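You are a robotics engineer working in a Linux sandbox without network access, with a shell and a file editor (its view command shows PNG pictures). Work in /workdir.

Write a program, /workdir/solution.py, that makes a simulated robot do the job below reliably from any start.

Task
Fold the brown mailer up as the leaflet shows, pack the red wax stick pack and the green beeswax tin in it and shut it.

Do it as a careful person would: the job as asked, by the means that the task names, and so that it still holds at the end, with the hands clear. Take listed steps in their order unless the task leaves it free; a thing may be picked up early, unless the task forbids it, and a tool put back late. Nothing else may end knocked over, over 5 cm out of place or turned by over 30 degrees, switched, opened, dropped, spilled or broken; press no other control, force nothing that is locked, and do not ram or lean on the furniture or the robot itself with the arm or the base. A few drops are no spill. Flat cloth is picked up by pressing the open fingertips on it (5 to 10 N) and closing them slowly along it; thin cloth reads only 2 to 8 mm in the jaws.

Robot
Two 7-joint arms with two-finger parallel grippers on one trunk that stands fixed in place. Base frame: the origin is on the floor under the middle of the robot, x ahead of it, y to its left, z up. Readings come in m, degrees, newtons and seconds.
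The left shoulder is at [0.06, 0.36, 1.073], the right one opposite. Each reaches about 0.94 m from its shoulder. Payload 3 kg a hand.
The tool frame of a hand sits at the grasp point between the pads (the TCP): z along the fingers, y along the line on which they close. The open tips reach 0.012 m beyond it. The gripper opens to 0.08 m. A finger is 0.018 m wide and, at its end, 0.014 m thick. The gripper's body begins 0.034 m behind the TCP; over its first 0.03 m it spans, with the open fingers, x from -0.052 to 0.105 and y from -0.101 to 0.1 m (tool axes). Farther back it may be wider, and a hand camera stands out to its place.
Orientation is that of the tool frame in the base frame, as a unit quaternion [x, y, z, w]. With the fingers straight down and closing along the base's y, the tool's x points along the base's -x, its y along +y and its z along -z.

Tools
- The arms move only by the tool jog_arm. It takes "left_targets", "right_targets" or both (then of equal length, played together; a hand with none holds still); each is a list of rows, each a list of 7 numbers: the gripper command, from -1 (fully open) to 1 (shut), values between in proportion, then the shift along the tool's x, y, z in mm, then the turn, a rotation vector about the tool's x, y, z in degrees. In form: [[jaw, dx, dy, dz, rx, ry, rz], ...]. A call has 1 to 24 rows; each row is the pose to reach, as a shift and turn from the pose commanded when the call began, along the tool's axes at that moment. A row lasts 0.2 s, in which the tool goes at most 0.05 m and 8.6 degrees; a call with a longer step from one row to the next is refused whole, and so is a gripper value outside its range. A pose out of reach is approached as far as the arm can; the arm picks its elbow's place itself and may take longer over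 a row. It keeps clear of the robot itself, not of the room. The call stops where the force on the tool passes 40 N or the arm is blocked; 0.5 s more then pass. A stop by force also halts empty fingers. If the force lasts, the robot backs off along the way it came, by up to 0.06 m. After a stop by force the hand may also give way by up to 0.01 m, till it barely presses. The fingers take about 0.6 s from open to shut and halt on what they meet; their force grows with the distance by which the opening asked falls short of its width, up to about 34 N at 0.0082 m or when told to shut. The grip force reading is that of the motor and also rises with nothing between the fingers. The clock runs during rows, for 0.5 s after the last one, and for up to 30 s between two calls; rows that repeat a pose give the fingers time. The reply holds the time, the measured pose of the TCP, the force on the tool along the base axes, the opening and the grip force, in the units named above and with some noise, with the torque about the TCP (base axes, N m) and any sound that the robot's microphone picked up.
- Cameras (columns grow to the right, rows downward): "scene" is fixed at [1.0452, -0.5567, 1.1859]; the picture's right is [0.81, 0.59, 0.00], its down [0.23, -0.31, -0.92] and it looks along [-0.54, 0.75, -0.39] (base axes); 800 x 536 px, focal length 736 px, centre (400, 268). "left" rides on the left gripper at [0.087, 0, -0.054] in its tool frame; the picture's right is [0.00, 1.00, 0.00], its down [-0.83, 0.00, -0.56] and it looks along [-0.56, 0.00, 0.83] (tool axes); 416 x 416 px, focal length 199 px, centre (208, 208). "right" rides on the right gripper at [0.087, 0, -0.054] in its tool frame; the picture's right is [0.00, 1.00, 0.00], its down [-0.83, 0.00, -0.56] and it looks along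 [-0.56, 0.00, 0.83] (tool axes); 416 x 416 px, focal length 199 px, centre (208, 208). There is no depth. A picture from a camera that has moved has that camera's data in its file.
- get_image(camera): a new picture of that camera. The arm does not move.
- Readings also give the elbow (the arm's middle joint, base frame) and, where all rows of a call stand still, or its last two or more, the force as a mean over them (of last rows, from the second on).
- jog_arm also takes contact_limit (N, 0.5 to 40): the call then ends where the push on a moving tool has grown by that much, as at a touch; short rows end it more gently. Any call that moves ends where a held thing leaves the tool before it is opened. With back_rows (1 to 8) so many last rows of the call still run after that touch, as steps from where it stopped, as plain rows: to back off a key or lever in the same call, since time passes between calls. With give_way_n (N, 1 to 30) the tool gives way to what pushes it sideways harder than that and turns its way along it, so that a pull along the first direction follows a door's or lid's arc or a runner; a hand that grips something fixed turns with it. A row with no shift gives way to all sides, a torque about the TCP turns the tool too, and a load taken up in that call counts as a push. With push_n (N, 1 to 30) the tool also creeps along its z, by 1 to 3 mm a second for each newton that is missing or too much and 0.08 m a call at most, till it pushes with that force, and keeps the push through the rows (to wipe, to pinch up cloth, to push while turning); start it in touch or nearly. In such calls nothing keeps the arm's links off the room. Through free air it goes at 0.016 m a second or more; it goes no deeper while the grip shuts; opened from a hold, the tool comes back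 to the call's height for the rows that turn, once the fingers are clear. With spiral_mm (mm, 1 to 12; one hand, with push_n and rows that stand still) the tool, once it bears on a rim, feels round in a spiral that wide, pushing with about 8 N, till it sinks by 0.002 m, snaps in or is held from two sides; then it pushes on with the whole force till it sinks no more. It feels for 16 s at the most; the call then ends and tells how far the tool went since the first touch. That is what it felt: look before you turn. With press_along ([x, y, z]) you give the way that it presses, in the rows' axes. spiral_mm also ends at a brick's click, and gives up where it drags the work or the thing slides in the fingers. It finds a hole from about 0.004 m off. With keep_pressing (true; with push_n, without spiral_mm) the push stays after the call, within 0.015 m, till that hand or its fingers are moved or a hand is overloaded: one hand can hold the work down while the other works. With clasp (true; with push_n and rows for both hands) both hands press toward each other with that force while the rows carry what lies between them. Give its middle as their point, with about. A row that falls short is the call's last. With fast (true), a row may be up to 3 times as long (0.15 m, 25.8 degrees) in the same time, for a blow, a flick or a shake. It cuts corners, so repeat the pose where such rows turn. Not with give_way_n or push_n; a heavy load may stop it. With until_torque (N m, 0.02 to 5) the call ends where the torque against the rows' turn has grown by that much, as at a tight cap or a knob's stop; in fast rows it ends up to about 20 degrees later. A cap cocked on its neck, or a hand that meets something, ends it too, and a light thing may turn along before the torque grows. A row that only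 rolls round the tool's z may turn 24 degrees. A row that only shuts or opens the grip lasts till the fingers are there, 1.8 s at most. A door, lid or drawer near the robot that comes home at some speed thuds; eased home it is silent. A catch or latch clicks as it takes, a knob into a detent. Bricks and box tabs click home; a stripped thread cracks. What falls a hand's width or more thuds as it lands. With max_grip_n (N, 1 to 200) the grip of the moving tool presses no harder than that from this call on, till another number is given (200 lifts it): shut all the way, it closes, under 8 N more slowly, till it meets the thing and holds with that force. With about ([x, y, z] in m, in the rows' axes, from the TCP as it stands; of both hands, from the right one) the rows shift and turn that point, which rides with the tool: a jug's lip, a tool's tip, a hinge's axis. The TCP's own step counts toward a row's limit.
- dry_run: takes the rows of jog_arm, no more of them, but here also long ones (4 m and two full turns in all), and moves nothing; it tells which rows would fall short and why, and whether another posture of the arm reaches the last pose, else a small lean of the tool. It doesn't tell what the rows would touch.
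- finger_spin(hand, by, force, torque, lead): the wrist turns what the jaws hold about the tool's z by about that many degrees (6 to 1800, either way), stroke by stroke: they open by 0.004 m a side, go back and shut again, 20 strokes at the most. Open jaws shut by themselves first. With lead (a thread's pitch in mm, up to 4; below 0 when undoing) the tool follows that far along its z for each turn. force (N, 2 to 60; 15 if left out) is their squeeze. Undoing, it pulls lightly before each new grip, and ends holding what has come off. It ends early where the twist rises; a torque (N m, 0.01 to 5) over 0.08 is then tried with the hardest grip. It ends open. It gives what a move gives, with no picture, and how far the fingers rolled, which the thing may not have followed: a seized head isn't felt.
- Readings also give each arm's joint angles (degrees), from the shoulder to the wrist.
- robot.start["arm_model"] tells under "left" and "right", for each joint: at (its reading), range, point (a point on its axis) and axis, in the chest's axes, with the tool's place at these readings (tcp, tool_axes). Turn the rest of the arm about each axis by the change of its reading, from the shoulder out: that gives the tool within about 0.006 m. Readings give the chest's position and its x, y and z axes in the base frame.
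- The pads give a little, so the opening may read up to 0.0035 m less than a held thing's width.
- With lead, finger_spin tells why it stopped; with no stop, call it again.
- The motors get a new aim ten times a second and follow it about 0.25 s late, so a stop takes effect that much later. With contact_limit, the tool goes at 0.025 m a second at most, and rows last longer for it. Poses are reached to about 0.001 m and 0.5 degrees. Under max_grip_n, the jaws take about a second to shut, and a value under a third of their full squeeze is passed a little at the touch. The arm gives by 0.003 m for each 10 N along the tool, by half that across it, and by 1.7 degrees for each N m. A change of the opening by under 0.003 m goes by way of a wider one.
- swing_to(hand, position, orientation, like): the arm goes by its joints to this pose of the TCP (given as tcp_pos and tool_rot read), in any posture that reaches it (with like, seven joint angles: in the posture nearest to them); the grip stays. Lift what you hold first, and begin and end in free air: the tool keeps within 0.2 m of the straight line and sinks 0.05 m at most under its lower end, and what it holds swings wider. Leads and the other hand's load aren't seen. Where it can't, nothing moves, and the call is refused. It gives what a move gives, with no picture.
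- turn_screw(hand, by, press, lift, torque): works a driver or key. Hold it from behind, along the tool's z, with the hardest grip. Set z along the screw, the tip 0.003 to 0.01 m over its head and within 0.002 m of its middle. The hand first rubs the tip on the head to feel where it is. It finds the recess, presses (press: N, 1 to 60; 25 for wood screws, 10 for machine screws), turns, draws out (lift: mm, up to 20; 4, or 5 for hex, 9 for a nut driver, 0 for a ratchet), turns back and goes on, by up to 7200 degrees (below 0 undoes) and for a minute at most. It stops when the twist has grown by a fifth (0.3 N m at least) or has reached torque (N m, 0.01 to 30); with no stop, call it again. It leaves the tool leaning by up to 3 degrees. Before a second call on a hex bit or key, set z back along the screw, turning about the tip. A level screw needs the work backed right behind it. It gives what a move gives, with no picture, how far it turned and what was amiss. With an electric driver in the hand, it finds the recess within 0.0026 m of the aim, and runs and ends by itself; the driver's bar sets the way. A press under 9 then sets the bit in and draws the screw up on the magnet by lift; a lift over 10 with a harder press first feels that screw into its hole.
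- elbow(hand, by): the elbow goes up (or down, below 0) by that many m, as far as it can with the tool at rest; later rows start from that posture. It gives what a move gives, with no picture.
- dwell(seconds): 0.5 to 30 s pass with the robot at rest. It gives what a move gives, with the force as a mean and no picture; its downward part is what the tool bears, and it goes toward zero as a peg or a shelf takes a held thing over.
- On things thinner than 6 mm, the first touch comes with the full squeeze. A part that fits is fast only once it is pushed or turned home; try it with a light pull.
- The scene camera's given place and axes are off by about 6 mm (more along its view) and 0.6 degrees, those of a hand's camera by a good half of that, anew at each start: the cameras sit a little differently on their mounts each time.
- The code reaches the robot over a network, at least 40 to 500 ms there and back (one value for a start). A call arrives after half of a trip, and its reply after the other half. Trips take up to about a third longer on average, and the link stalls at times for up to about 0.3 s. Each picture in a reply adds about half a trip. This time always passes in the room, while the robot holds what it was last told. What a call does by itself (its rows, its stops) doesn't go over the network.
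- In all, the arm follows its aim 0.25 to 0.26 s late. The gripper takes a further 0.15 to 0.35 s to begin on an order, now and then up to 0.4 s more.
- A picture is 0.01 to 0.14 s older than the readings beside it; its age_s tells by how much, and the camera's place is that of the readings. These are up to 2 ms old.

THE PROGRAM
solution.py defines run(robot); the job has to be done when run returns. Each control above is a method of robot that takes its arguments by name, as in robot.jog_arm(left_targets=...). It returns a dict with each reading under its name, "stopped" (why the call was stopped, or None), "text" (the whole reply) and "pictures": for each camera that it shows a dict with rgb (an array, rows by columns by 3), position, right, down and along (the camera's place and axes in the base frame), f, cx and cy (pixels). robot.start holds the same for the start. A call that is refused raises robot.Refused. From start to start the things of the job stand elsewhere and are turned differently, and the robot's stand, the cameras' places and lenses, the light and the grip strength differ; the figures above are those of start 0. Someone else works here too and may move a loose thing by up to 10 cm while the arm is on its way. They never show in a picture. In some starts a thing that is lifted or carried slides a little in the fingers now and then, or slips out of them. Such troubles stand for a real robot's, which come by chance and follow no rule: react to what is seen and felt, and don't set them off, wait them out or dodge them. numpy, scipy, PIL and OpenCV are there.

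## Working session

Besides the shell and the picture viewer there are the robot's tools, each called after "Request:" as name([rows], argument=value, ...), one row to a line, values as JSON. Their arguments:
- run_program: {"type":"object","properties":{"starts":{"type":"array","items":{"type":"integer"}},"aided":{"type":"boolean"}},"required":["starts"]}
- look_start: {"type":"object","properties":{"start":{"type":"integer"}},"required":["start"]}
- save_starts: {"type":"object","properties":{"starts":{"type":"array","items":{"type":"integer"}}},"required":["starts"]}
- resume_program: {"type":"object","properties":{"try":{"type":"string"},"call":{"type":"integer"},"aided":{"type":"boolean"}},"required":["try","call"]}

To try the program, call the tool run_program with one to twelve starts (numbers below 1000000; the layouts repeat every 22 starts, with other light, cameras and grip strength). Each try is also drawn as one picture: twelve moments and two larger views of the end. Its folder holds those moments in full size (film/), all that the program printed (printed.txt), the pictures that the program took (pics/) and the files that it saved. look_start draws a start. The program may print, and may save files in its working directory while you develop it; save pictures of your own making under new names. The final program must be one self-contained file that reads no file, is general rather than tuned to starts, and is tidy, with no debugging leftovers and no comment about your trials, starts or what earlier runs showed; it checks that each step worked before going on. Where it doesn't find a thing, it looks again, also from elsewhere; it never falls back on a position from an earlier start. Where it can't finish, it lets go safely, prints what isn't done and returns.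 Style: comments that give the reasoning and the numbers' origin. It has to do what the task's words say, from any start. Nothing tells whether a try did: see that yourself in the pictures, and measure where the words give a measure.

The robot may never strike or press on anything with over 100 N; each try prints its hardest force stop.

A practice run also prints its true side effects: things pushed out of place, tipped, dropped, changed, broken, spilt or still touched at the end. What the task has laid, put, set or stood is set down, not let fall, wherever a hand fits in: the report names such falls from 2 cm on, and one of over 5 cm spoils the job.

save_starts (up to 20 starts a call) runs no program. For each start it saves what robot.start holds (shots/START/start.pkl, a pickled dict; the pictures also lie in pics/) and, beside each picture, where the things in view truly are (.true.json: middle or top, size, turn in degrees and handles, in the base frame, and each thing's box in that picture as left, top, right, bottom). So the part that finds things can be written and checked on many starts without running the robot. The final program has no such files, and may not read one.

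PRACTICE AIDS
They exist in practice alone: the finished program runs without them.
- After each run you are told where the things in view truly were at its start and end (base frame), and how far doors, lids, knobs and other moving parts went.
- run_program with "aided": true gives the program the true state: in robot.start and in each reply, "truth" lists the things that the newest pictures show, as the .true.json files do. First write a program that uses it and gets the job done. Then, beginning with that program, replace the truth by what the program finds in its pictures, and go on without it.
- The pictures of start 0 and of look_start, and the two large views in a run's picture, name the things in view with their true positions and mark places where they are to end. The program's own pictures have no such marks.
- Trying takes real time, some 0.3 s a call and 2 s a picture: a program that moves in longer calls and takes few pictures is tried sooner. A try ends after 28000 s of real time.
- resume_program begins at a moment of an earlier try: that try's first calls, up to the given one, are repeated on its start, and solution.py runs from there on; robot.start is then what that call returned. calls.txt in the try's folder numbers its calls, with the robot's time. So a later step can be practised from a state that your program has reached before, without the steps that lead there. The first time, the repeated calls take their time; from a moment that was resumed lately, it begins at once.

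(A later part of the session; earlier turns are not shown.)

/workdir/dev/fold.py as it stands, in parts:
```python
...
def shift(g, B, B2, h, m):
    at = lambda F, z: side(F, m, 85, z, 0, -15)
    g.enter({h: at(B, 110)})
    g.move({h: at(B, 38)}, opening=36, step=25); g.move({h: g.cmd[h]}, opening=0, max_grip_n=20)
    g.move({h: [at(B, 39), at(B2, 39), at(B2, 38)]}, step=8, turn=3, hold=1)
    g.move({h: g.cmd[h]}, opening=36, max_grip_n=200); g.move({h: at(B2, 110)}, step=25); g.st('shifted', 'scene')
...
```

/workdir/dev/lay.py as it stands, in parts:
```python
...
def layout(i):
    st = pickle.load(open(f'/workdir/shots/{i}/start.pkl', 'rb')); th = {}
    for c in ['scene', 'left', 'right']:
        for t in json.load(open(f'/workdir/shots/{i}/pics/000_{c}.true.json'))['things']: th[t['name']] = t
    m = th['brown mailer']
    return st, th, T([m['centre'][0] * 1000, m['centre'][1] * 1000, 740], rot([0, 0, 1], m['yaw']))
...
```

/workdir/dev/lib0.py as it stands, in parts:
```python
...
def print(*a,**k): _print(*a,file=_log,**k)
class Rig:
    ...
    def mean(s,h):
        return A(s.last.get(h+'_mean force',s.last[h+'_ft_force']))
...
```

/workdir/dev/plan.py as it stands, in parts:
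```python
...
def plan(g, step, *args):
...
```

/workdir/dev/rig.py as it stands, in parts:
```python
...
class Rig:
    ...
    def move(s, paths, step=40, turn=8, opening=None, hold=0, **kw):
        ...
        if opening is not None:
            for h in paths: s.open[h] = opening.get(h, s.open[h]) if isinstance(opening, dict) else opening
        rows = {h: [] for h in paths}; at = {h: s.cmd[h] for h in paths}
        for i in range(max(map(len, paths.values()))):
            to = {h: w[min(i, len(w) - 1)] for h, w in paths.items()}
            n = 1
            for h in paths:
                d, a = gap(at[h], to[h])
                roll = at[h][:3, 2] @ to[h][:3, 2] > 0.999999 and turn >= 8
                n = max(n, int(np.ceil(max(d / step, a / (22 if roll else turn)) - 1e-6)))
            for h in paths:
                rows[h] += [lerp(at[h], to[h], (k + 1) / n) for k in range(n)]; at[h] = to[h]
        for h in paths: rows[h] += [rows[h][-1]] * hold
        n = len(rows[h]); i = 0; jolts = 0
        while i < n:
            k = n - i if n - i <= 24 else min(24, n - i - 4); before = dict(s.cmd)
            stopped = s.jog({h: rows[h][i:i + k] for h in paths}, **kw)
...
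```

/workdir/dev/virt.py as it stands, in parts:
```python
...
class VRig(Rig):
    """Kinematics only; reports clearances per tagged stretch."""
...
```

Request:
run_program(starts=[1,9,17,21], aided=true)

```text
start 1: the program crashed; ended at 1 s after 2 calls; force stops 0; side effects: none; picture: runs/073_start1/film.png
truly, at the start (base frame, m): brown mailer middle [0.573, -0.139, 0.741], turned -96.0 degrees; red wax stick pack middle [0.559, 0.112, 0.748], turned 13.0 degrees; brown mailer inside top [0.577, -0.139, 0.743], turned -96.0 degrees; green beeswax tin middle [0.748, 0.023, 0.749], turned -171.0 degrees; brown mailer left inner wall middle [0.592, 0.046, 0.741], turned to -0.0 degrees (shut 90.0, open 0.0); brown mailer left wall top middle [0.589, 0.013, 0.741], turned to -0.0 degrees (shut 90.0, open 0.0); brown mailer right back ear middle [0.642, -0.254, 0.741], turned to 0.0 degrees (shut 90.0, open 0.0); brown mailer left front ear middle [0.504, -0.024, 0.741], turned to -0.0 degrees (shut 90.0, open 0.0); brown mailer left outer wall middle [0.585, -0.02, 0.741], turned to -0.0 degrees (shut 90.0, open 0.0); brown mailer right outer wall middle [0.561, -0.257, 0.741], turned to -0.0 degrees (shut 90.0, open 0.0); brown mailer right wall top middle [0.558, -0.291, 0.741], turned to -0.0 degrees (shut 90.0, open 0.0); brown mailer right inner wall middle [0.554, -0.324, 0.741], turned to -0.0 degrees (shut 90.0, open 0.0); brown mailer right lid wing middle [0.725, -0.254, 0.741], turned to 0.0 degrees (shut 90.0, open 0.0); brown mailer back wall middle [0.655, -0.147, 0.741], turned to -0.0 degrees (shut 90.0, open 0.0); brown mailer right front ear middle [0.482, -0.238, 0.741], turned to -0.0 degrees (shut 90.0, open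 0.0); brown mailer left back ear middle [0.664, -0.04, 0.741], turned to 0.0 degrees (shut 90.0, open 0.0)
truly, at the end (base frame, m): brown mailer middle [0.573, -0.139, 0.741], turned -96.0 degrees; red wax stick pack middle [0.559, 0.112, 0.748], turned 13.0 degrees; brown mailer inside top [0.577, -0.139, 0.743], turned -96.0 degrees; green beeswax tin middle [0.748, 0.023, 0.749], turned -171.0 degrees; brown mailer left inner wall middle [0.592, 0.046, 0.741], turned to -0.0 degrees (shut 90.0, open 0.0); brown mailer left wall top middle [0.589, 0.013, 0.741], turned to -0.0 degrees (shut 90.0, open 0.0); brown mailer left front ear middle [0.504, -0.024, 0.741], turned to -0.0 degrees (shut 90.0, open 0.0); brown mailer left outer wall middle [0.585, -0.02, 0.741], turned to -0.0 degrees (shut 90.0, open 0.0); brown mailer right back ear middle [0.642, -0.254, 0.741], turned to 0.0 degrees (shut 90.0, open 0.0); brown mailer right outer wall middle [0.561, -0.257, 0.741], turned to -0.0 degrees (shut 90.0, open 0.0); brown mailer right wall top middle [0.558, -0.291, 0.741], turned to -0.0 degrees (shut 90.0, open 0.0); brown mailer right inner wall middle [0.554, -0.324, 0.741], turned to -0.0 degrees (shut 90.0, open 0.0); brown mailer right lid wing middle [0.725, -0.254, 0.741], turned to 0.0 degrees (shut 90.0, open 0.0); brown mailer back wall middle [0.655, -0.147, 0.741], turned to -0.0 degrees (shut 90.0, open 0.0); brown mailer left back ear middle [0.664, -0.04, 0.741], turned to 0.0 degrees (shut 90.0, open 0.0); brown mailer right front ear middle [0.482, -0.238, 0.741], turned to -0.0 degrees (shut 90.0, open 0.0)
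truly, parts that move: brown mailer left inner wall turns from 90 (shut) to 0 (open) degrees: -0 at the start, -0 to -0 on the way, -0 at the end; brown mailer left wall top turns from 90 (shut) to 0 (open) degrees: -0 at the start, -0 to -0 on the way, -0 at the end; brown mailer right back ear turns from 90 (shut) to 0 (open) degrees: 0 at the start, 0 to 0 on the way, 0 at the end; brown mailer left front ear turns from 90 (shut) to 0 (open) degrees: -0 at the start, -0 to -0 on the way, -0 at the end; brown mailer left outer wall turns from 90 (shut) to 0 (open) degrees: -0 at the start, -0 to -0 on the way, -0 at the end; brown mailer right outer wall turns from 90 (shut) to 0 (open) degrees: -0 at the start, -0 to -0 on the way, -0 at the end; brown mailer right wall top turns from 90 (shut) to 0 (open) degrees: -0 at the start, -0 to -0 on the way, -0 at the end; brown mailer right inner wall turns from 90 (shut) to 0 (open) degrees: -0 at the start, -0 to -0 on the way, -0 at the end
Traceback (most recent call last):
  File "solution.py", line 4, in run
    try: exp.run(robot)
         ~~~~~~~^^^^^^^
  File "/workdir/dev/exp.py", line 75, in run
    g.move({'left':look(1,75,170,320),'right':look(-1,75,170,320)},hold=1); out.append({k:g.look(k) for k in ('left','right','scene')})
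    ~~~~~~^^^^^^^^^^^^^^^^^^^^^^^^^^^^^^^^^^^^^^^^^^^^^^^^^^^^^^^^^^^^^^^^
  File "/workdir/dev/dbg.py", line 25, in move
    ok = super().move(*a, **k)
  File "/workdir/dev/rig.py", line 68, in move
    stopped = s.jog({h: rows[h][i:i + k] for h in paths}, **kw)
  File "/workdir/dev/rig.py", line 90, in jog
    stopped = s.take(s.robot.jog_arm(**args, **kw))['stopped']
                     ~~~~~~~~~~~~~~~^^^^^^^^^^^^^^
Refused: row 1 steps farther than a row can; nothing moved

start 9: the program crashed; ended at 1 s after 2 calls; force stops 0; side effects: none; picture: runs/073_start9/film.png
truly, at the start (base frame, m): brown mailer middle [0.627, -0.113, 0.741], turned -40.0 degrees; red wax stick pack middle [0.672, 0.199, 0.748], turned -142.0 degrees; brown mailer inside top [0.629, -0.11, 0.743], turned -40.0 degrees; green beeswax tin middle [0.492, 0.111, 0.749], turned 91.0 degrees; brown mailer right front ear middle [0.657, -0.244, 0.741], turned to -0.0 degrees (shut 90.0, open 0.0); brown mailer front wall middle [0.574, -0.176, 0.741], turned to -0.0 degrees (shut 90.0, open 0.0); brown mailer right outer wall middle [0.718, -0.19, 0.741], turned to -0.0 degrees (shut 90.0, open 0.0); brown mailer right wall top middle [0.744, -0.212, 0.741], turned to -0.0 degrees (shut 90.0, open 0.0); brown mailer right inner wall middle [0.769, -0.233, 0.741], turned to -0.0 degrees (shut 90.0, open 0.0); brown mailer right back ear middle [0.761, -0.121, 0.741], turned to 0.0 degrees (shut 90.0, open 0.0); brown mailer left front ear middle [0.492, -0.106, 0.741], turned to -0.0 degrees (shut 90.0, open 0.0); brown mailer back wall middle [0.679, -0.05, 0.741], turned to -0.0 degrees (shut 90.0, open 0.0); brown mailer left outer wall middle [0.535,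 -0.037, 0.741], turned to -0.0 degrees (shut 90.0, open 0.0); brown mailer left wall top middle [0.509, -0.015, 0.741], turned to -0.0 degrees (shut 90.0, open 0.0); brown mailer right lid wing middle [0.807, -0.053, 0.741], turned to 0.0 degrees (shut 90.0, open 0.0); brown mailer left back ear middle [0.596, 0.017, 0.741], turned to 0.0 degrees (shut 90.0, open 0.0)
truly, at the end (base frame, m): brown mailer middle [0.627, -0.113, 0.741], turned -40.0 degrees; red wax stick pack middle [0.672, 0.199, 0.748], turned -142.0 degrees; brown mailer inside top [0.629, -0.11, 0.743], turned -40.0 degrees; green beeswax tin middle [0.492, 0.111, 0.749], turned 91.0 degrees; brown mailer right front ear middle [0.657, -0.244, 0.741], turned to -0.0 degrees (shut 90.0, open 0.0); brown mailer front wall middle [0.574, -0.176, 0.741], turned to -0.0 degrees (shut 90.0, open 0.0); brown mailer right outer wall middle [0.718, -0.19, 0.741], turned to -0.0 degrees (shut 90.0, open 0.0); brown mailer right wall top middle [0.744, -0.212, 0.741], turned to -0.0 degrees (shut 90.0, open 0.0); brown mailer right inner wall middle [0.769, -0.233, 0.741], turned to -0.0 degrees (shut 90.0, open 0.0); brown mailer right back ear middle [0.761, -0.121, 0.741], turned to 0.0 degrees (shut 90.0, open 0.0); brown mailer left front ear middle [0.492, -0.106, 0.741], turned to -0.0 degrees (shut 90.0, open 0.0); brown mailer back wall middle [0.679, -0.05, 0.741], turned to -0.0 degrees (shut 90.0, open 0.0); brown mailer left outer wall middle [0.535, -0.037, 0.741], turned to -0.0 degrees (shut 90.0, open 0.0); brown mailer left wall top middle [0.509, -0.015, 0.741], turned to -0.0 degrees (shut 90.0, open 0.0); brown mailer right lid wing middle [0.807, -0.053, 0.741], turned to 0.0 degrees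 (shut 90.0, open 0.0); brown mailer left back ear middle [0.596, 0.017, 0.741], turned to 0.0 degrees (shut 90.0, open 0.0)
truly, parts that move: brown mailer right front ear turns from 90 (shut) to 0 (open) degrees: -0 at the start, -0 to -0 on the way, -0 at the end; brown mailer front wall turns from 90 (shut) to 0 (open) degrees: -0 at the start, -0 to -0 on the way, -0 at the end; brown mailer right outer wall turns from 90 (shut) to 0 (open) degrees: -0 at the start, -0 to -0 on the way, -0 at the end; brown mailer right wall top turns from 90 (shut) to 0 (open) degrees: -0 at the start, -0 to -0 on the way, -0 at the end; brown mailer right inner wall turns from 90 (shut) to 0 (open) degrees: -0 at the start, -0 to -0 on the way, -0 at the end; brown mailer right back ear turns from 90 (shut) to 0 (open) degrees: 0 at the start, 0 to 0 on the way, 0 at the end; brown mailer left front ear turns from 90 (shut) to 0 (open) degrees: -0 at the start, -0 to -0 on the way, -0 at the end; brown mailer back wall turns from 90 (shut) to 0 (open) degrees: -0 at the start, -0 to -0 on the way, -0 at the end
Traceback (most recent call last):
  File "solution.py", line 4, in run
    try: exp.run(robot)
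         ~~~~~~~^^^^^^^
  File "/workdir/dev/exp.py", line 75, in run
    g.move({'left':look(1,75,170,320),'right':look(-1,75,170,320)},hold=1); out.append({k:g.look(k) for k in ('left','right','scene')})
    ~~~~~~^^^^^^^^^^^^^^^^^^^^^^^^^^^^^^^^^^^^^^^^^^^^^^^^^^^^^^^^^^^^^^^^
  File "/workdir/dev/dbg.py", line 25, in move
    ok = super().move(*a, **k)
  File "/workdir/dev/rig.py", line 68, in move
    stopped = s.jog({h: rows[h][i:i + k] for h in paths}, **kw)
  File "/workdir/dev/rig.py", line 90, in jog
    stopped = s.take(s.robot.jog_arm(**args, **kw))['stopped']
                     ~~~~~~~~~~~~~~~^^^^^^^^^^^^^^
Refused: row 1 steps farther than a row can; nothing moved

start 17: the program crashed; ended at 1 s after 2 calls; force stops 0; side effects: none; picture: runs/073_start17/film.png
truly, at the start (base frame, m): brown mailer middle [0.672, -0.209, 0.741], turned -32.0 degrees; red wax stick pack middle [0.632, 0.177, 0.748], turned -138.0 degrees; brown mailer inside top [0.675, -0.206, 0.743], turned -32.0 degrees; green beeswax tin middle [0.497, 0.034, 0.749], turned -9.0 degrees; mailer leaflet middle [0.88, 0.133, 0.887], turned -47.0 degrees; brown mailer left front ear middle [0.539, -0.22, 0.741], turned to -0.0 degrees (shut 90.0, open 0.0); brown mailer left lid wing middle [0.674, -0.019, 0.741], turned to 0.0 degrees (shut 90.0, open 0.0); brown mailer front wall middle [0.629, -0.278, 0.741], turned to 0.0 degrees (shut 90.0, open 0.0); brown mailer left outer wall middle [0.572, -0.146, 0.741], turned to -0.0 degrees (shut 90.0, open 0.0); brown mailer left wall top middle [0.543, -0.128, 0.741], turned to -0.0 degrees (shut 90.0, open 0.0); brown mailer left inner wall middle [0.515, -0.11, 0.741], turned to -0.0 degrees (shut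 90.0, open 0.0); brown mailer left back ear middle [0.624, -0.084, 0.741], turned to 0.0 degrees (shut 90.0, open 0.0); brown mailer tuck flap middle [0.799, -0.006, 0.741], turned to -0.0 degrees (shut 90.0, open 0.0); brown mailer right front ear middle [0.721, -0.334, 0.741], turned to -0.0 degrees (shut 90.0, open 0.0); brown mailer back wall middle [0.716, -0.139, 0.741], turned to -0.0 degrees (shut 90.0, open 0.0); brown mailer lid middle [0.759, -0.071, 0.741], turned to -0.0 degrees (shut 90.0, open 0.0)
truly, at the end (base frame, m): brown mailer middle [0.672, -0.209, 0.741], turned -32.0 degrees; red wax stick pack middle [0.632, 0.177, 0.748], turned -138.0 degrees; brown mailer inside top [0.675, -0.206, 0.743], turned -32.0 degrees; green beeswax tin middle [0.497, 0.034, 0.749], turned -9.0 degrees; mailer leaflet middle [0.88, 0.133, 0.887], turned -47.0 degrees; brown mailer left lid wing middle [0.674, -0.019, 0.741], turned to 0.0 degrees (shut 90.0, open 0.0); brown mailer left front ear middle [0.539, -0.22, 0.741], turned to -0.0 degrees (shut 90.0, open 0.0); brown mailer front wall middle [0.629, -0.278, 0.741], turned to 0.0 degrees (shut 90.0, open 0.0); brown mailer left outer wall middle [0.572, -0.146, 0.741], turned to -0.0 degrees (shut 90.0, open 0.0); brown mailer left wall top middle [0.543, -0.128, 0.741], turned to -0.0 degrees (shut 90.0, open 0.0); brown mailer left inner wall middle [0.515, -0.11, 0.741], turned to -0.0 degrees (shut 90.0, open 0.0); brown mailer tuck flap middle [0.799, -0.006, 0.741], turned to -0.0 degrees (shut 90.0, open 0.0); brown mailer left back ear middle [0.624, -0.084, 0.741], turned to 0.0 degrees (shut 90.0, open 0.0); brown mailer lid middle [0.759, -0.071, 0.741], turned to -0.0 degrees (shut 90.0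, open 0.0); brown mailer right front ear middle [0.721, -0.334, 0.741], turned to -0.0 degrees (shut 90.0, open 0.0)
truly, parts that move: brown mailer left front ear turns from 90 (shut) to 0 (open) degrees: -0 at the start, -0 to -0 on the way, -0 at the end; brown mailer left lid wing turns from 90 (shut) to 0 (open) degrees: 0 at the start, 0 to 0 on the way, 0 at the end; brown mailer front wall turns from 90 (shut) to 0 (open) degrees: 0 at the start, 0 to 0 on the way, 0 at the end; brown mailer left outer wall turns from 90 (shut) to 0 (open) degrees: -0 at the start, -0 to -0 on the way, -0 at the end; brown mailer left wall top turns from 90 (shut) to 0 (open) degrees: -0 at the start, -0 to -0 on the way, -0 at the end; brown mailer left inner wall turns from 90 (shut) to 0 (open) degrees: -0 at the start, -0 to -0 on the way, -0 at the end; brown mailer left back ear turns from 90 (shut) to 0 (open) degrees: 0 at the start, 0 to 0 on the way, 0 at the end; brown mailer tuck flap turns from 90 (shut) to 0 (open) degrees: -0 at the start, -0 to -0 on the way, -0 at the end
Traceback (most recent call last):
  File "solution.py", line 4, in run
    try: exp.run(robot)
         ~~~~~~~^^^^^^^
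  File "/workdir/dev/exp.py", line 75, in run
    g.move({'left':look(1,75,170,320),'right':look(-1,75,170,320)},hold=1); out.append({k:g.look(k) for k in ('left','right','scene')})
    ~~~~~~^^^^^^^^^^^^^^^^^^^^^^^^^^^^^^^^^^^^^^^^^^^^^^^^^^^^^^^^^^^^^^^^
  File "/workdir/dev/dbg.py", line 25, in move
    ok = super().move(*a, **k)
  File "/workdir/dev/rig.py", line 68, in move
    stopped = s.jog({h: rows[h][i:i + k] for h in paths}, **kw)
  File "/workdir/dev/rig.py", line 90, in jog
    stopped = s.take(s.robot.jog_arm(**args, **kw))['stopped']
                     ~~~~~~~~~~~~~~~^^^^^^^^^^^^^^
Refused: row 1 steps farther than a row can; nothing moved

start 21: the program crashed; ended at 1 s after 2 calls; force stops 0; side effects: none; picture: runs/073_start21/film.png
truly, at the start (base frame, m): brown mailer middle [0.349, -0.148, 0.741], turned -90.0 degrees; red wax stick pack middle [0.558, 0.105, 0.748], turned 6.0 degrees; brown mailer inside top [0.353, -0.148, 0.743], turned -90.0 degrees; green beeswax tin middle [0.359, 0.142, 0.749], turned 43.0 degrees; brown mailer right lid wing middle [0.511, -0.247, 0.741], turned to 0.0 degrees (shut 90.0, open 0.0); brown mailer right back ear middle [0.43, -0.256, 0.741], turned to 0.0 degrees (shut 90.0, open 0.0); mailer leaflet middle [0.772, -0.167, 0.887], turned -88.0 degrees; brown mailer lid middle [0.511, -0.148, 0.741], turned to -0.0 degrees (shut 90.0, open 0.0); brown mailer tuck flap middle [0.588, -0.148, 0.741], turned to -0.0 degrees (shut 90.0, open 0.0); brown mailer back wall middle [0.431, -0.148, 0.741], turned to -0.0 degrees (shut 90.0, open 0.0); thin shelf board middle [0.595, -0.501, 0.789], turned 0.0 degrees; brown mailer right outer wall middle [0.349, -0.267, 0.741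], turned to -0.0 degrees (shut 90.0, open 0.0); brown mailer right wall top middle [0.349, -0.301, 0.741], turned to -0.0 degrees (shut 90.0, open 0.0); brown mailer right inner wall middle [0.349, -0.334, 0.741], turned to -0.0 degrees (shut 90.0, open 0.0); brown mailer left inner wall middle [0.348, 0.037, 0.741], turned to -0.0 degrees (shut 90.0, open 0.0); brown mailer left lid wing middle [0.511, -0.049, 0.741], turned to 0.0 degrees (shut 90.0, open 0.0)
truly, at the end (base frame, m): brown mailer middle [0.349, -0.148, 0.741], turned -90.0 degrees; red wax stick pack middle [0.558, 0.105, 0.748], turned 6.0 degrees; brown mailer inside top [0.353, -0.148, 0.743], turned -90.0 degrees; green beeswax tin middle [0.359, 0.142, 0.749], turned 43.0 degrees; mailer leaflet middle [0.772, -0.167, 0.887], turned -88.0 degrees; brown mailer right lid wing middle [0.511, -0.247, 0.741], turned to 0.0 degrees (shut 90.0, open 0.0); brown mailer right back ear middle [0.43, -0.256, 0.741], turned to 0.0 degrees (shut 90.0, open 0.0); brown mailer lid middle [0.511, -0.148, 0.741], turned to -0.0 degrees (shut 90.0, open 0.0); brown mailer tuck flap middle [0.588, -0.148, 0.741], turned to -0.0 degrees (shut 90.0, open 0.0); thin shelf board middle [0.595, -0.501, 0.789], turned 0.0 degrees; brown mailer back wall middle [0.431, -0.148, 0.741], turned to -0.0 degrees (shut 90.0, open 0.0); brown mailer left inner wall middle [0.348, 0.037, 0.741], turned to -0.0 degrees (shut 90.0, open 0.0); brown mailer right outer wall middle [0.349, -0.267, 0.741], turned to -0.0 degrees (shut 90.0, open 0.0); brown mailer right wall top middle [0.349, -0.301, 0.741], turned to -0.0 degrees (shut 90.0, open 0.0); brown mailer right inner wall middle [0.349, -0.334, 0.741], turned to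 -0.0 degrees (shut 90.0, open 0.0); brown mailer left lid wing middle [0.511, -0.049, 0.741], turned to 0.0 degrees (shut 90.0, open 0.0)
truly, parts that move: brown mailer right lid wing turns from 90 (shut) to 0 (open) degrees: 0 at the start, 0 to 0 on the way, 0 at the end; brown mailer right back ear turns from 90 (shut) to 0 (open) degrees: 0 at the start, 0 to 0 on the way, 0 at the end; brown mailer lid turns from 90 (shut) to 0 (open) degrees: -0 at the start, -0 to -0 on the way, -0 at the end; brown mailer tuck flap turns from 90 (shut) to 0 (open) degrees: -0 at the start, -0 to -0 on the way, -0 at the end; brown mailer back wall turns from 90 (shut) to 0 (open) degrees: -0 at the start, -0 to -0 on the way, -0 at the end; brown mailer right outer wall turns from 90 (shut) to 0 (open) degrees: -0 at the start, -0 to -0 on the way, -0 at the end; brown mailer right wall top turns from 90 (shut) to 0 (open) degrees: -0 at the start, -0 to -0 on the way, -0 at the end; brown mailer right inner wall turns from 90 (shut) to 0 (open) degrees: -0 at the start, -0 to -0 on the way, -0 at the end
Traceback (most recent call last):
  File "solution.py", line 4, in run
    try: exp.run(robot)
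         ~~~~~~~^^^^^^^
  File "/workdir/dev/exp.py", line 75, in run
    g.move({'left':look(1,75,170,320),'right':look(-1,75,170,320)},hold=1); out.append({k:g.look(k) for k in ('left','right','scene')})
    ~~~~~~^^^^^^^^^^^^^^^^^^^^^^^^^^^^^^^^^^^^^^^^^^^^^^^^^^^^^^^^^^^^^^^^
  File "/workdir/dev/dbg.py", line 25, in move
    ok = super().move(*a, **k)
  File "/workdir/dev/rig.py", line 68, in move
    stopped = s.jog({h: rows[h][i:i + k] for h in paths}, **kw)
  File "/workdir/dev/rig.py", line 90, in jog
    stopped = s.take(s.robot.jog_arm(**args, **kw))['stopped']
                     ~~~~~~~~~~~~~~~^^^^^^^^^^^^^^
Refused: row 1 steps farther than a row can; nothing moved
```

```bash
cd /workdir; ls -ld --time-style=full-iso runs/07[3-9]*/{log.txt,survey.pkl,film.png} | awk '{print $7,$9}'; tail runs/07[3-9]*/log.txt
```

```text
00:00:00.000000000 runs/073_start1/film.png
23:36:18.530258203 runs/073_start1/log.txt
00:00:00.000000000 runs/073_start17/film.png
23:36:18.738258210 runs/073_start17/log.txt
00:00:00.000000000 runs/073_start21/film.png
23:36:17.606258171 runs/073_start21/log.txt
00:00:00.000000000 runs/073_start9/film.png
23:36:18.174258190 runs/073_start9/log.txt
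==> runs/073_start1/log.txt <==

==> runs/073_start17/log.txt <==

==> runs/073_start21/log.txt <==

==> runs/073_start9/log.txt <==ls: cannot access 'runs/07[3-9]*/survey.pkl': No such file or directory
```

```bash
cd /workdir/dev
sed -i 's/roll = at\[h\]\[:3, 2\] @ to\[h\]\[:3, 2\] > 0.999999 and turn >= 8/roll = at[h][:3, 2] @ to[h][:3, 2] > 0.999999 and turn >= 8 and d < 0.01/' rig.py
cat lay.py; python3 - <<'E'
import json,glob,pickle,numpy as np
for i in range(22):
    th={}
    for c in ['scene','left','right']:
        for t in json.load(open(f'/workdir/shots/{i}/pics/000_{c}.true.json'))['things']: th[t['name']]=t
    s=pickle.load(open(f'/workdir/shots/{i}/start.pkl','rb')); p=s['pictures']
    print(i,np.round(p['scene']['position'],2),round(p['scene']['f']),round(p['left']['f']),th['brown mailer']['centre'][2],[(n[:12],t['centre'],t['yaw']) for n,t in th.items() if 'brown' not in n and 'wax' not in n], np.round(s['chest position'],3))
print([ (n,t.get('size')) for n,t in th.items() if 'brown' not in n])
E
```

```text
import pickle, json
from arm import *
np.set_printoptions(precision=1, suppress=True, linewidth=180)
def layout(i):
    st = pickle.load(open(f'/workdir/shots/{i}/start.pkl', 'rb')); th = {}
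    for c in ['scene', 'left', 'right']:
        for t in json.load(open(f'/workdir/shots/{i}/pics/000_{c}.true.json'))['things']: th[t['name']] = t
    m = th['brown mailer']
    return st, th, T([m['centre'][0] * 1000, m['centre'][1] * 1000, 740], rot([0, 0, 1], m['yaw']))
def goto(a, q, goal):
    """Follow a straight line to goal; the spin goes the way that keeps j7 in range. Returns q, err."""
    M = a.fk(q)[0]; best = None
    spin = np.degrees(np.arctan2(M[:3, 1] @ goal[:3, 0], M[:3, 0] @ goal[:3, 0]))
    for sp in (spin, spin - 360 * np.sign(spin)):
        flat = goal @ T(R=rot([0, 0, 1], -sp)); qq = q; n = int(max(gap(M, flat)[0] / 40, gap(M, flat)[1] / 8, abs(sp) / 20)) + 1
        for k in range(1, n + 1): qq, e = a.ik(qq, lerp(M, flat, k / n) @ T(R=rot([0, 0, 1], sp * k / n)))
        if best is None or e < best[1] - 1: best = qq, e
        if e < 1: break
    return best
0 [ 1.05 -0.56  1.19] 736 199 0.741 [('mailer leafl', [0.804, 0.27, 0.887], -43.0)] [ 0.    -0.     1.073]
1 [0.35 0.72 1.08] 736 199 0.741 [] [-0.     0.     1.073]
2 [ 0.78 -0.69  1.16] 736 199 0.741 [('mailer leafl', [0.753, 0.262, 0.887], -43.0)] [ 0.    -0.     1.073]
3 [-0.28  0.09  1.25] 736 199 0.741 [] [ 0.    -0.     1.073]
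4 [ 0.62 -0.78  1.12] 736 199 0.741 [] [ 0.    -0.     1.073]
5 [ 1.   -0.65  1.16] 736 199 0.741 [('mailer leafl', [0.81, 0.198, 0.887], -42.0)] [0.    0.    1.073]
6 [ 1.03 -0.6   1.1 ] 736 199 0.741 [('mailer leafl', [0.764, 0.24, 0.887], -40.0)] [0.    0.    1.073]
7 [ 0.56 -1.12  1.33] 736 199 0.741 [('mailer leafl', [0.732, 0.271, 0.887], -41.0)] [-0.     0.     1.073]
8 [-0.2   0.27  1.04] 736 199 0.741 [('mailer leafl', [0.885, 0.195, 0.887], -41.0)] [-0.     0.     1.073]
9 [ 0.59 -1.15  1.09] 736 199 0.741 [] [-0.    -0.     1.073]
10 [ 0.95 -0.61  1.2 ] 692 199 0.741 [] [ 0.    -0.     1.073]
11 [0.24 0.82 1.08] 736 199 0.741 [('thin shelf b', [0.645, -0.493, 0.789], 0.0), ('mailer leafl', [0.816, -0.099, 0.887], -93.0)] [-0.     0.     1.073]
12 [ 0.82 -1.15  1.37] 736 199 0.741 [] [-0.     0.     1.073]
13 [0.23 0.7  1.22] 736 199 0.741 [('thin shelf b', [0.645, -0.535, 0.789], 0.0), ('mailer leafl', [0.815, -0.137, 0.887], -89.0)] [-0.     0.     1.073]
14 [0.24 0.68 1.09] 736 199 0.741 [] [-0.    -0.     1.073]
15 [ 0.02 -1.16  1.29] 736 199 0.741 [] [ 0.    -0.     1.073]
16 [ 0.88 -0.62  1.17] 732 199 0.741 [('mailer leafl', [0.778, 0.236, 0.887], -47.0)] [ 0.    -0.     1.073]
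17 [-0.13 -0.1   1.18] 736 199 0.741 [('mailer leafl', [0.88, 0.133, 0.887], -47.0)] [ 0.    -0.     1.073]
18 [-0.14  0.09  1.14] 736 199 0.741 [('mailer leafl', [0.849, 0.242, 0.887], -46.0)] [ 0.    -0.     1.073]
19 [ 1.07 -0.67  1.14] 736 199 0.741 [('mailer leafl', [0.863, 0.161, 0.887], -45.0)] [ 0.    -0.     1.073]
20 [1.07 0.66 1.08] 736 199 0.741 [('mailer leafl', [0.765, -0.382, 0.887], -134.0)] [ 0.    -0.     1.073]
21 [ 0.05 -0.84  1.04] 736 199 0.741 [('mailer leafl', [0.772, -0.167, 0.887], -88.0), ('thin shelf b', [0.595, -0.501, 0.789], 0.0)] [0.    0.    1.073]
[('red wax stick pack', [0.09, 0.044, 0.017]), ('green beeswax tin', [0.054, 0.054, 0.018]), ('mailer leaflet', [0.42, 0.121, 0.295]), ('thin shelf board', [0.095, 0.006, 0.09])]
```

```bash
cd /workdir/dev; cat > t5.py <<'E'
from lay import *
import cv2
def top(p,res=4,x0=150,x1=1150,y0=-700,y1=600):
    X,Y=np.meshgrid(np.arange(x1,x0,-res),np.arange(y1,y0,-res),indexing='ij')
    d=np.stack([X,Y,X*0+740],-1)-A(p['position'])*1000; z=d@p['along']
    u=p['cx']+p['f']*(d@p['right'])/z; v=p['cy']+p['f']*(d@p['down'])/z; u[z<10]=-10
    return cv2.remap(p['rgb'][...,::-1].copy(),u.astype('f4')-.5,v.astype('f4')-.5,cv2.INTER_LINEAR)
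ims=[]
for i in (0,7,17,18,21,13,15,20):
    st,th,B=layout(i); im=top(st['pictures']['scene'],res=3)
    for x in range(200,1150,100): cv2.line(im,(0,(1150-x)//3),(6,(1150-x)//3),(0,255,255)); 
    for x in range(200,1150,100):
        for y in range(-600,600,100): cv2.circle(im,((600-y)//3,(1150-x)//3),1+(y==0 and x==500)*2,(0,0,255),-1)
    cv2.putText(im,str(i),(4,20),0,.7,(0,255,255),2); ims.append(im)
cv2.imwrite('../pics/v.png',np.vstack([np.hstack(ims[i:i+4]) for i in (0,4)]))
E
python3 t5.py
```

```text
(no output)
```

View /workdir/pics/v.png

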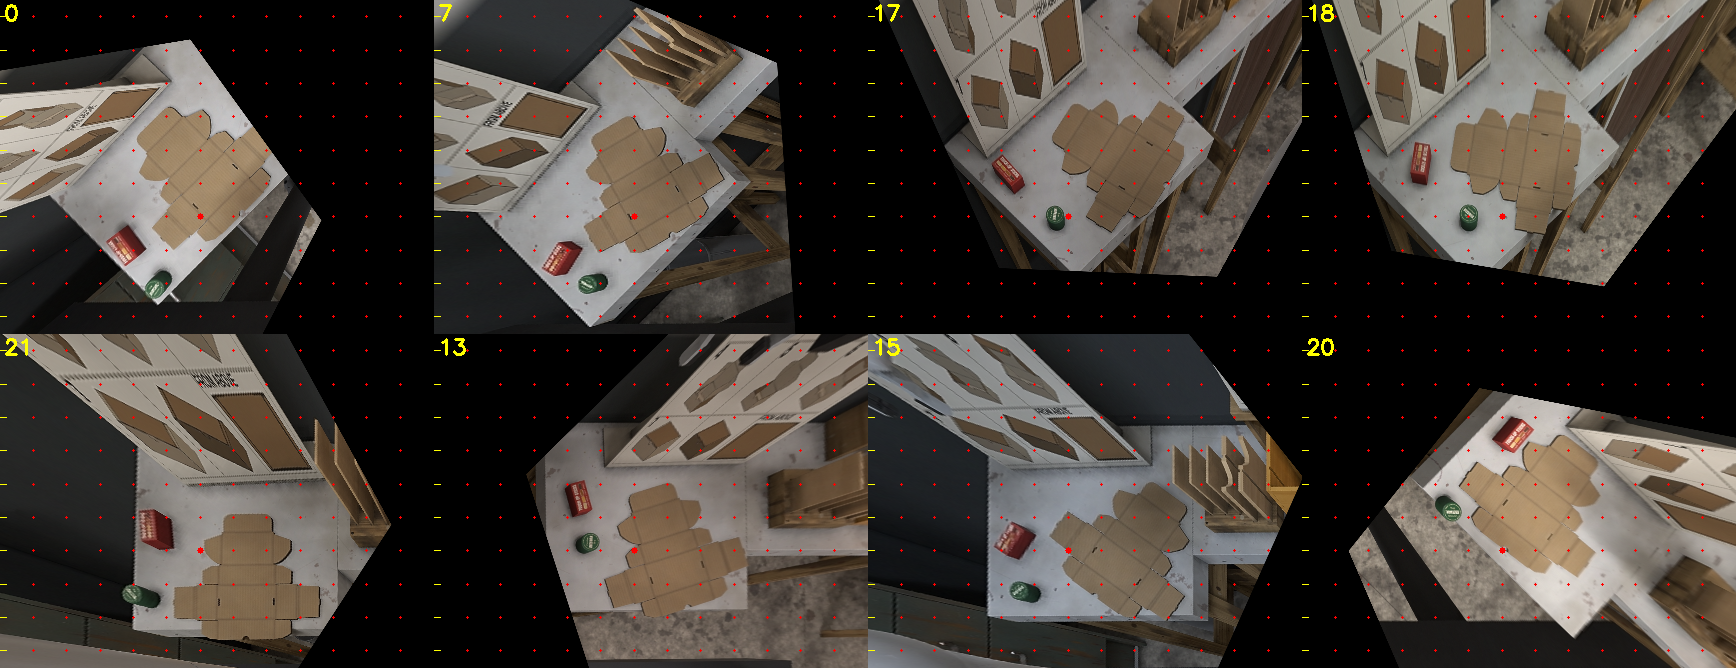

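```bash
cd /workdir/dev; cat > reach.py <<'E'
import sys,re
from virt import *
from fold import *
g=VRig(16); g.L=None
def sc(step,variants):
    best=-99
    for a in variants:
        s,qs,why=plan(g,step,*a)
        if qs is not None: best=max(best,min(map(int,re.findall(r'[LRc] (-?\d+)',why))))
        if best>=20: break
    return min(best,40)
which=sys.argv[1]
for yaw in {'1':(-30,-45,-60,-75,-90),'2':(-90,-75,-60,-45)}[which]:
    print('yaw',yaw,flush=True)
    for x in (640,580,520,460,400):
        row=[]
        for y in (80,0,-80,-160):
            B=T((x,y,740),rot([0,0,1],yaw))
            if which=='1':
                r=[sc(front_wall,[(B,h) for h in HANDS]),sc(back_start,[(B,h) for h in HANDS]),sc(back_more,[(B,h,1 if h=='left' else -1,1) for h in HANDS]),sc(back_wall,[(B,h) for h in HANDS])]
            else:
                r=[sc(front_more,[(B,'right',1),(B,'left',-1)])]+[sc(ears,[(B,h,m,True)]) for h,m in (('left',-1),('right',1))]+[sc(wing,[(B,h,m)]) for h,m in (('left',-1),('right',1))]+[sc(shut,[(B,'right',1,0),(B,'left',-1,0)])]
            row.append(' '.join(f'{v:3d}' for v in r))
        print(x,' | '.join(row),flush=True)
E
export OMP_NUM_THREADS=1 OPENBLAS_NUM_THREADS=1; (python3 reach.py 1 > /tmp/r1.txt 2>&1 &) ; (python3 reach.py 2 > /tmp/r2.txt 2>&1 &); sleep 420; cat /tmp/r1.txt /tmp/r2.txt
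```

```text
yaw -30
640  27  27 -99  40 |  27  26 -99  40 |  27  31 -99  40 |  27  25 -99   7
580  27  26 -99  40 |  27  34 -99  40 |  27  28 -24  40 |  27  33 -29  17
520  27  34  -5  40 |  27  27  -6  40 |  27  34   6  40 |  27  34  40  40
460  27  34   6  40 |  27  33   4  40 |  27  33  30  40 |  21  27  31  40
400  27  34  13  40 |  25  32   8  40 |  11  21  19  40 |   0   9  20  33
yaw -45
640  27   4 -99  34 |  27   8 -99  22 |  27   9 -28   6 |  27 -99 -99 -99
580  27  14   5  40 |  27  20   5  40 |  27  23   1  40 |  27  16  -6   5
520  27  23  18  40 |  27  30  12  40 |  27  24   8  36 |  27  28  28  40
460  27  31  30  40 |  27  27  23  40 |  24  28  27  29 |  12  23  27  40
400  27  26  32  40 |  25  30  34  40 |   6  18  22  26 | -99   4  16  40
yaw -60
640  12 -15 -99 -99 |  16 -99 -99 -99 |   7 -99 -99 -99 | -42 -99 -99 -99
580  25  -2  29  39 |  27   1  30 -99 |  26   1   9  10 |  21 -60  -4 -99
520  26   8  40  40 |  27   7  32  40 |  27  10  31  32 |  25   9  18  27
460  27  10  37  40 |  27  16  40  40 |  23  21  40  40 |   8  20  25  40
400  27  18  40  40 |  26  26  34  40 |   6  18  37  38 | -99   2  31  40
yaw -75
640  -9 -99 -99 -99 |  -7 -99 -99 -99 | -55 -99 -99 -99 | -41 -99 -99 -99
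580   4 -21 -99  11 |   7 -21 -99 -99 |   3 -48 -99 -99 | -34 -36   2 -99
520  10 -11  40  40 |  16  -8 -99  29 |  19  -9 -14   2 |  16 -27 -99  26
460  17  -2  40  40 |  25   2  40  40 |  21   4  40  40 |   9   2  26  40
400  14   6  37  40 |  20  10  40  25 |   9   8  40  40 | -99   4  40  40
yaw -90
640 -30 -99 -99 -99 | -27 -99 -99 -99 | -30 -99 -99 -99 | -31 -99 -99 -99
580 -17 -27 -99 -99 | -16 -99 -99 -99 | -17 -27 -99 -99 | -23 -27 -99  -2
520  -3 -26  29 -99 |  -3 -27 -99  -4 |  -3 -26  28 -99 |  -7 -27  36  40
460   8 -16  40  40 |   0 -16  40  30 |   8 -16  40  40 |   6 -21  29  40
400  -5  -6  31  40 |  15  -7  38  40 |  -5  -6  32  40 |  -6  -9  19  40
yaw -90
640  38  33  40  40  40  40 |  40  39  39  40  40  40 |  40  40  33  40  40  40 |  37  37  28  40  40  40
580  30  23  35  40  40  40 |  25  26  26  40  40  40 |  25  35  23  40  40  40 |  39  40  15  40  40  40
520  24  18  22  40  40  40 |  13  16  16  40  40  40 |  24  22  18  40  40  40 |  24  32  18  40  40  40
460  15   1  17  40  40  40 |  -2  14  14  40  40  40 |  15  17   1  40  40  40 |   5  17  -1  32  40  40
400 -12 -99   9  39  30  28 |  14  -3  -3  39  39  29 | -12   9 -99  30  39  22 | -27   8 -99  19  38  20
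yaw -75
640  40  26 -99  40  40  40 |  40  32  -1  40  40  40 |  40  40  33  40  40  40 |  40  40  37  40  40  40
580  40  17  40  40  40  40 |  39  16  32  40  40  40 |  40  27  26  40  40  40 |  35  26  23  40  40  40
520  31  11  30  40  40  40 |  37  15  19  40  40  40 |  33   3  16  40  40  40 |  23  28  18  40  40  40
460  24 -24  20  33  40  23 |  24  -2  22  40  40  40 |  19  -1  19  40  37  40 |   5  16  21   0  38  40
400   6 -99   6  16  27  38 |  16 -99   6  29  40  40 |   3 -18   0 -11  40  40 | -30   6   2 -99  40  40
yaw -60
640  40   9 -99  40 -99  40 |  40  25 -99  40 -99  40 |  39  20 -18   8 -99  40 |  38  32 -99   2 -99 -99
580  40   7   7  40  27  40 |  40  -3  13  10  40  40 |  38  23  37 -10  37  40 |  37  22  37 -99  36  40
520  28  -4  28  40  40  40 |  38 -19  27 -15  40  40 |  34  11  23 -99  40  40 |  24  15  23 -99  40  40
460  11 -99  11  21  40  40 |  23 -99  14 -99  40  40 |  18 -19  18 -99  40  40 |   6  10  21 -99  32  40
400  14 -99 -99 -99  25  40 |   6 -99   6 -99  38  40 |   2 -99  21 -99  25  40 | -99   0  24 -99  18  40
yaw -45
640  40  13 -99 -28 -99 -99 |  40  10 -99 -99 -99 -99 |  40  27 -99 -99 -99 -17 |  40  40 -99 -99 -99 -12
580  39 -13 -99 -99 -99  40 |  39   2 -99 -99 -99  40 |  38  17  13 -99 -99  40 |  39  28   1 -99 -99  40
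520  21 -20   8 -99 -99  40 |  34 -15  29 -99 -99  40 |  37   1  38 -99  22  40 |  31  19  40 -99  14  40
460   2 -99   2 -99  36  40 |  18 -16  18 -99  19  40 |  21 -99  24 -99   8  40 |  13   7  25 -99   1  40
400   5 -99 -99 -99  21  40 |   9 -99   3 -99   3  40 |   7 -99  21 -99  -7  40 | -29 -99  24 -99 -99  40
```

```bash
cd /workdir
python3 - <<'E'
import pickle,cv2,numpy as np
rows=[]
for pair in ((9,10),(20,3),(21,14)):
    r=[]
    for i in pair:
        p=pickle.load(open(f'shots/{i}/start.pkl','rb'))['pictures']
        r+=[cv2.resize(p[c]['rgb'][...,::-1],(int(p[c]['rgb'].shape[1]*270/p[c]['rgb'].shape[0]),270),interpolation=cv2.INTER_AREA) for c in ('left','right','scene')]
    rows.append(np.hstack(r))
cv2.imwrite('pics/v.png',np.vstack(rows))
E
```

```text
(no output)
```

View /workdir/pics/v.png

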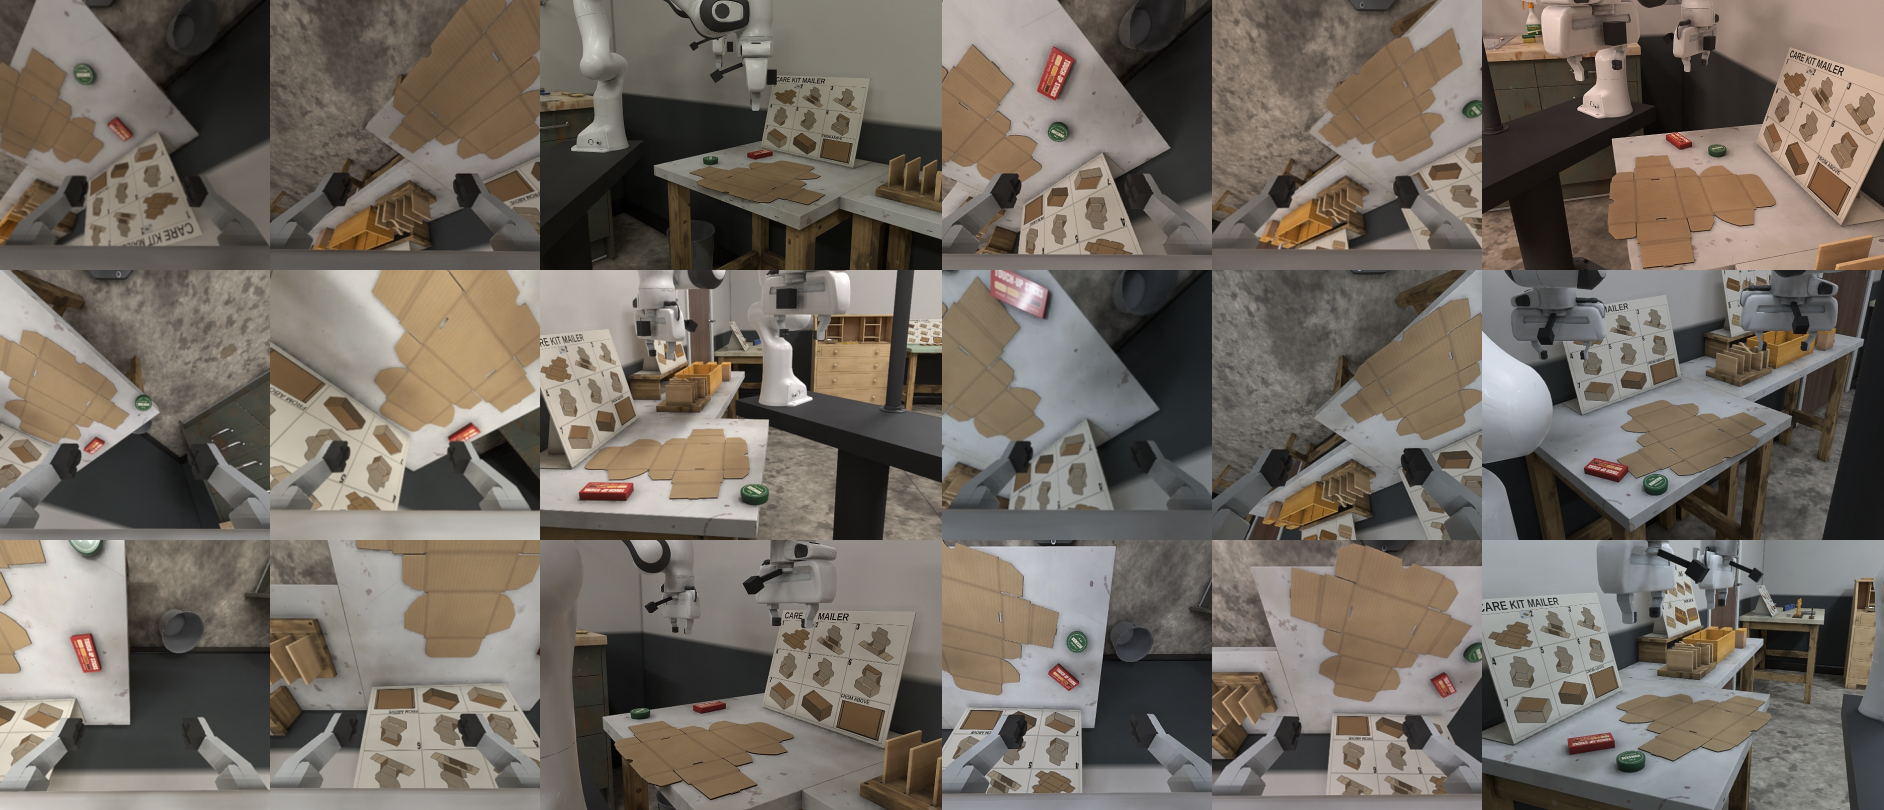

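```bash
cd /workdir/dev; cat > t6.py <<'E'
from lay import *
import cv2
def samp(p,P):
    d=P-A(p['position'])*1000; z=d@p['along']
    u=p['cx']+p['f']*(d@p['right'])/z; v=p['cy']+p['f']*(d@p['down'])/z; u[z<10]=-10
    return cv2.remap(p['rgb'],u.astype('f4')-.5,v.astype('f4')-.5,cv2.INTER_LINEAR)
def grid(F,xs,ys):
    X,Y=np.meshgrid(xs,ys); return np.stack([X,Y,X*0],-1)@F[:3,:3].T+F[:3,3]
np.set_printoptions(precision=2)
ims=[]
for i in range(22):
    st,th,B=layout(i); o=f'{i:2d}'
    for c,p in st['pictures'].items():
        s=samp(p,grid(T((550,0,740)),np.arange(-200,200,8.),np.arange(-250,250,8.))).reshape(-1,3).astype(float); s=s[s.sum(1)>30]
        s=s[s[:,2]>np.percentile(s[:,2],70)]; n=np.median(s/s.mean(1,keepdims=True),0)
        def f(s):
            s=s.reshape(-1,3).astype(float); s=s[s.sum(1)>30]/n
            if len(s)<10: return '    -      '
            r,g,b=np.median(s,0); return f'{(r-b)/(r+b):5.2f},{(r-g)/(r+g):5.2f}'
        o+=f' |{c[0]} '+f(samp(p,grid(B,np.arange(-70,70,8.),np.arange(-90,200,8.))))
        if c!='right':
          for k in ('red wax stick pack','green beeswax tin'): o+=' '+f(samp(p,grid(T(A(th[k]['centre'])*1000+(0,0,8)),np.arange(-18,19,3.),np.arange(-18,19,3.))))
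    if i%2==0: print(o)
    if i in (7,21,15,19) and 'mailer leaflet' in th:
        l=th['mailer leaflet']; L=T([l['centre'][0]*1000,l['centre'][1]*1000,740],rot([0,0,1],l['yaw']))@T((0,-60,0),rot([1,0,0],68))
        ims.append(samp(st['pictures']['scene'],grid(L,np.arange(-240,240,1.),np.arange(340,-30,-1.)))[...,::-1].copy())
for im in ims:
    for x in range(-200,201,50):
        for y in range(0,301,50): cv2.circle(im,(x+240,340-y),1,(0,0,255),-1)
cv2.imwrite('../pics/v.png',np.hstack(ims))
E
python3 t6.py
```

```text
 0 |s  0.20, 0.07  0.44, 0.39 -0.05,-0.20 |r  0.19, 0.07 |l  0.21, 0.09  0.36, 0.27 -0.03,-0.07
 2 |s  0.21, 0.08  0.28, 0.21 -0.01,-0.11 |r  0.21, 0.08 |l  0.21, 0.08  0.23, 0.19     -      
 4 |s  0.21, 0.08  0.41, 0.32 -0.01,-0.14 |r  0.16, 0.06 |l  0.21, 0.08  0.10, 0.09 -0.00,-0.20
 6 |s  0.21, 0.08  0.43, 0.40 -0.02,-0.15 |r  0.21, 0.09 |l  0.21, 0.09  0.33, 0.27 -0.00,-0.15
 8 |s  0.21, 0.09  0.31, 0.22 -0.01,-0.15 |r  0.17, 0.07 |l  0.22, 0.09  0.32, 0.24 -0.02,-0.18
10 |s  0.22, 0.09  0.47, 0.36 -0.01,-0.17 |r  0.22, 0.09 |l  0.22, 0.09  0.36, 0.27  0.03,-0.11
12 |s  0.22, 0.09  0.50, 0.46 -0.05,-0.24 |r  0.11, 0.04 |l  0.22, 0.09  0.41, 0.27 -0.03,-0.17
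14 |s  0.21, 0.08  0.40, 0.34 -0.04,-0.17 |r  0.22, 0.09 |l  0.22, 0.09  0.39, 0.27  0.00,-0.14
16 |s  0.21, 0.08  0.03, 0.02 -0.02,-0.16 |r  0.21, 0.09 |l  0.22, 0.09  0.35, 0.26 -0.02,-0.03
18 |s  0.22, 0.09  0.34, 0.25 -0.01,-0.15 |r  0.22, 0.09 |l  0.22, 0.09  0.35, 0.26 -0.02,-0.05
20 |s  0.20, 0.08  0.30, 0.20  0.02,-0.13 |r  0.02, 0.01 |l  0.20, 0.07  0.32, 0.21  0.01,-0.12
```

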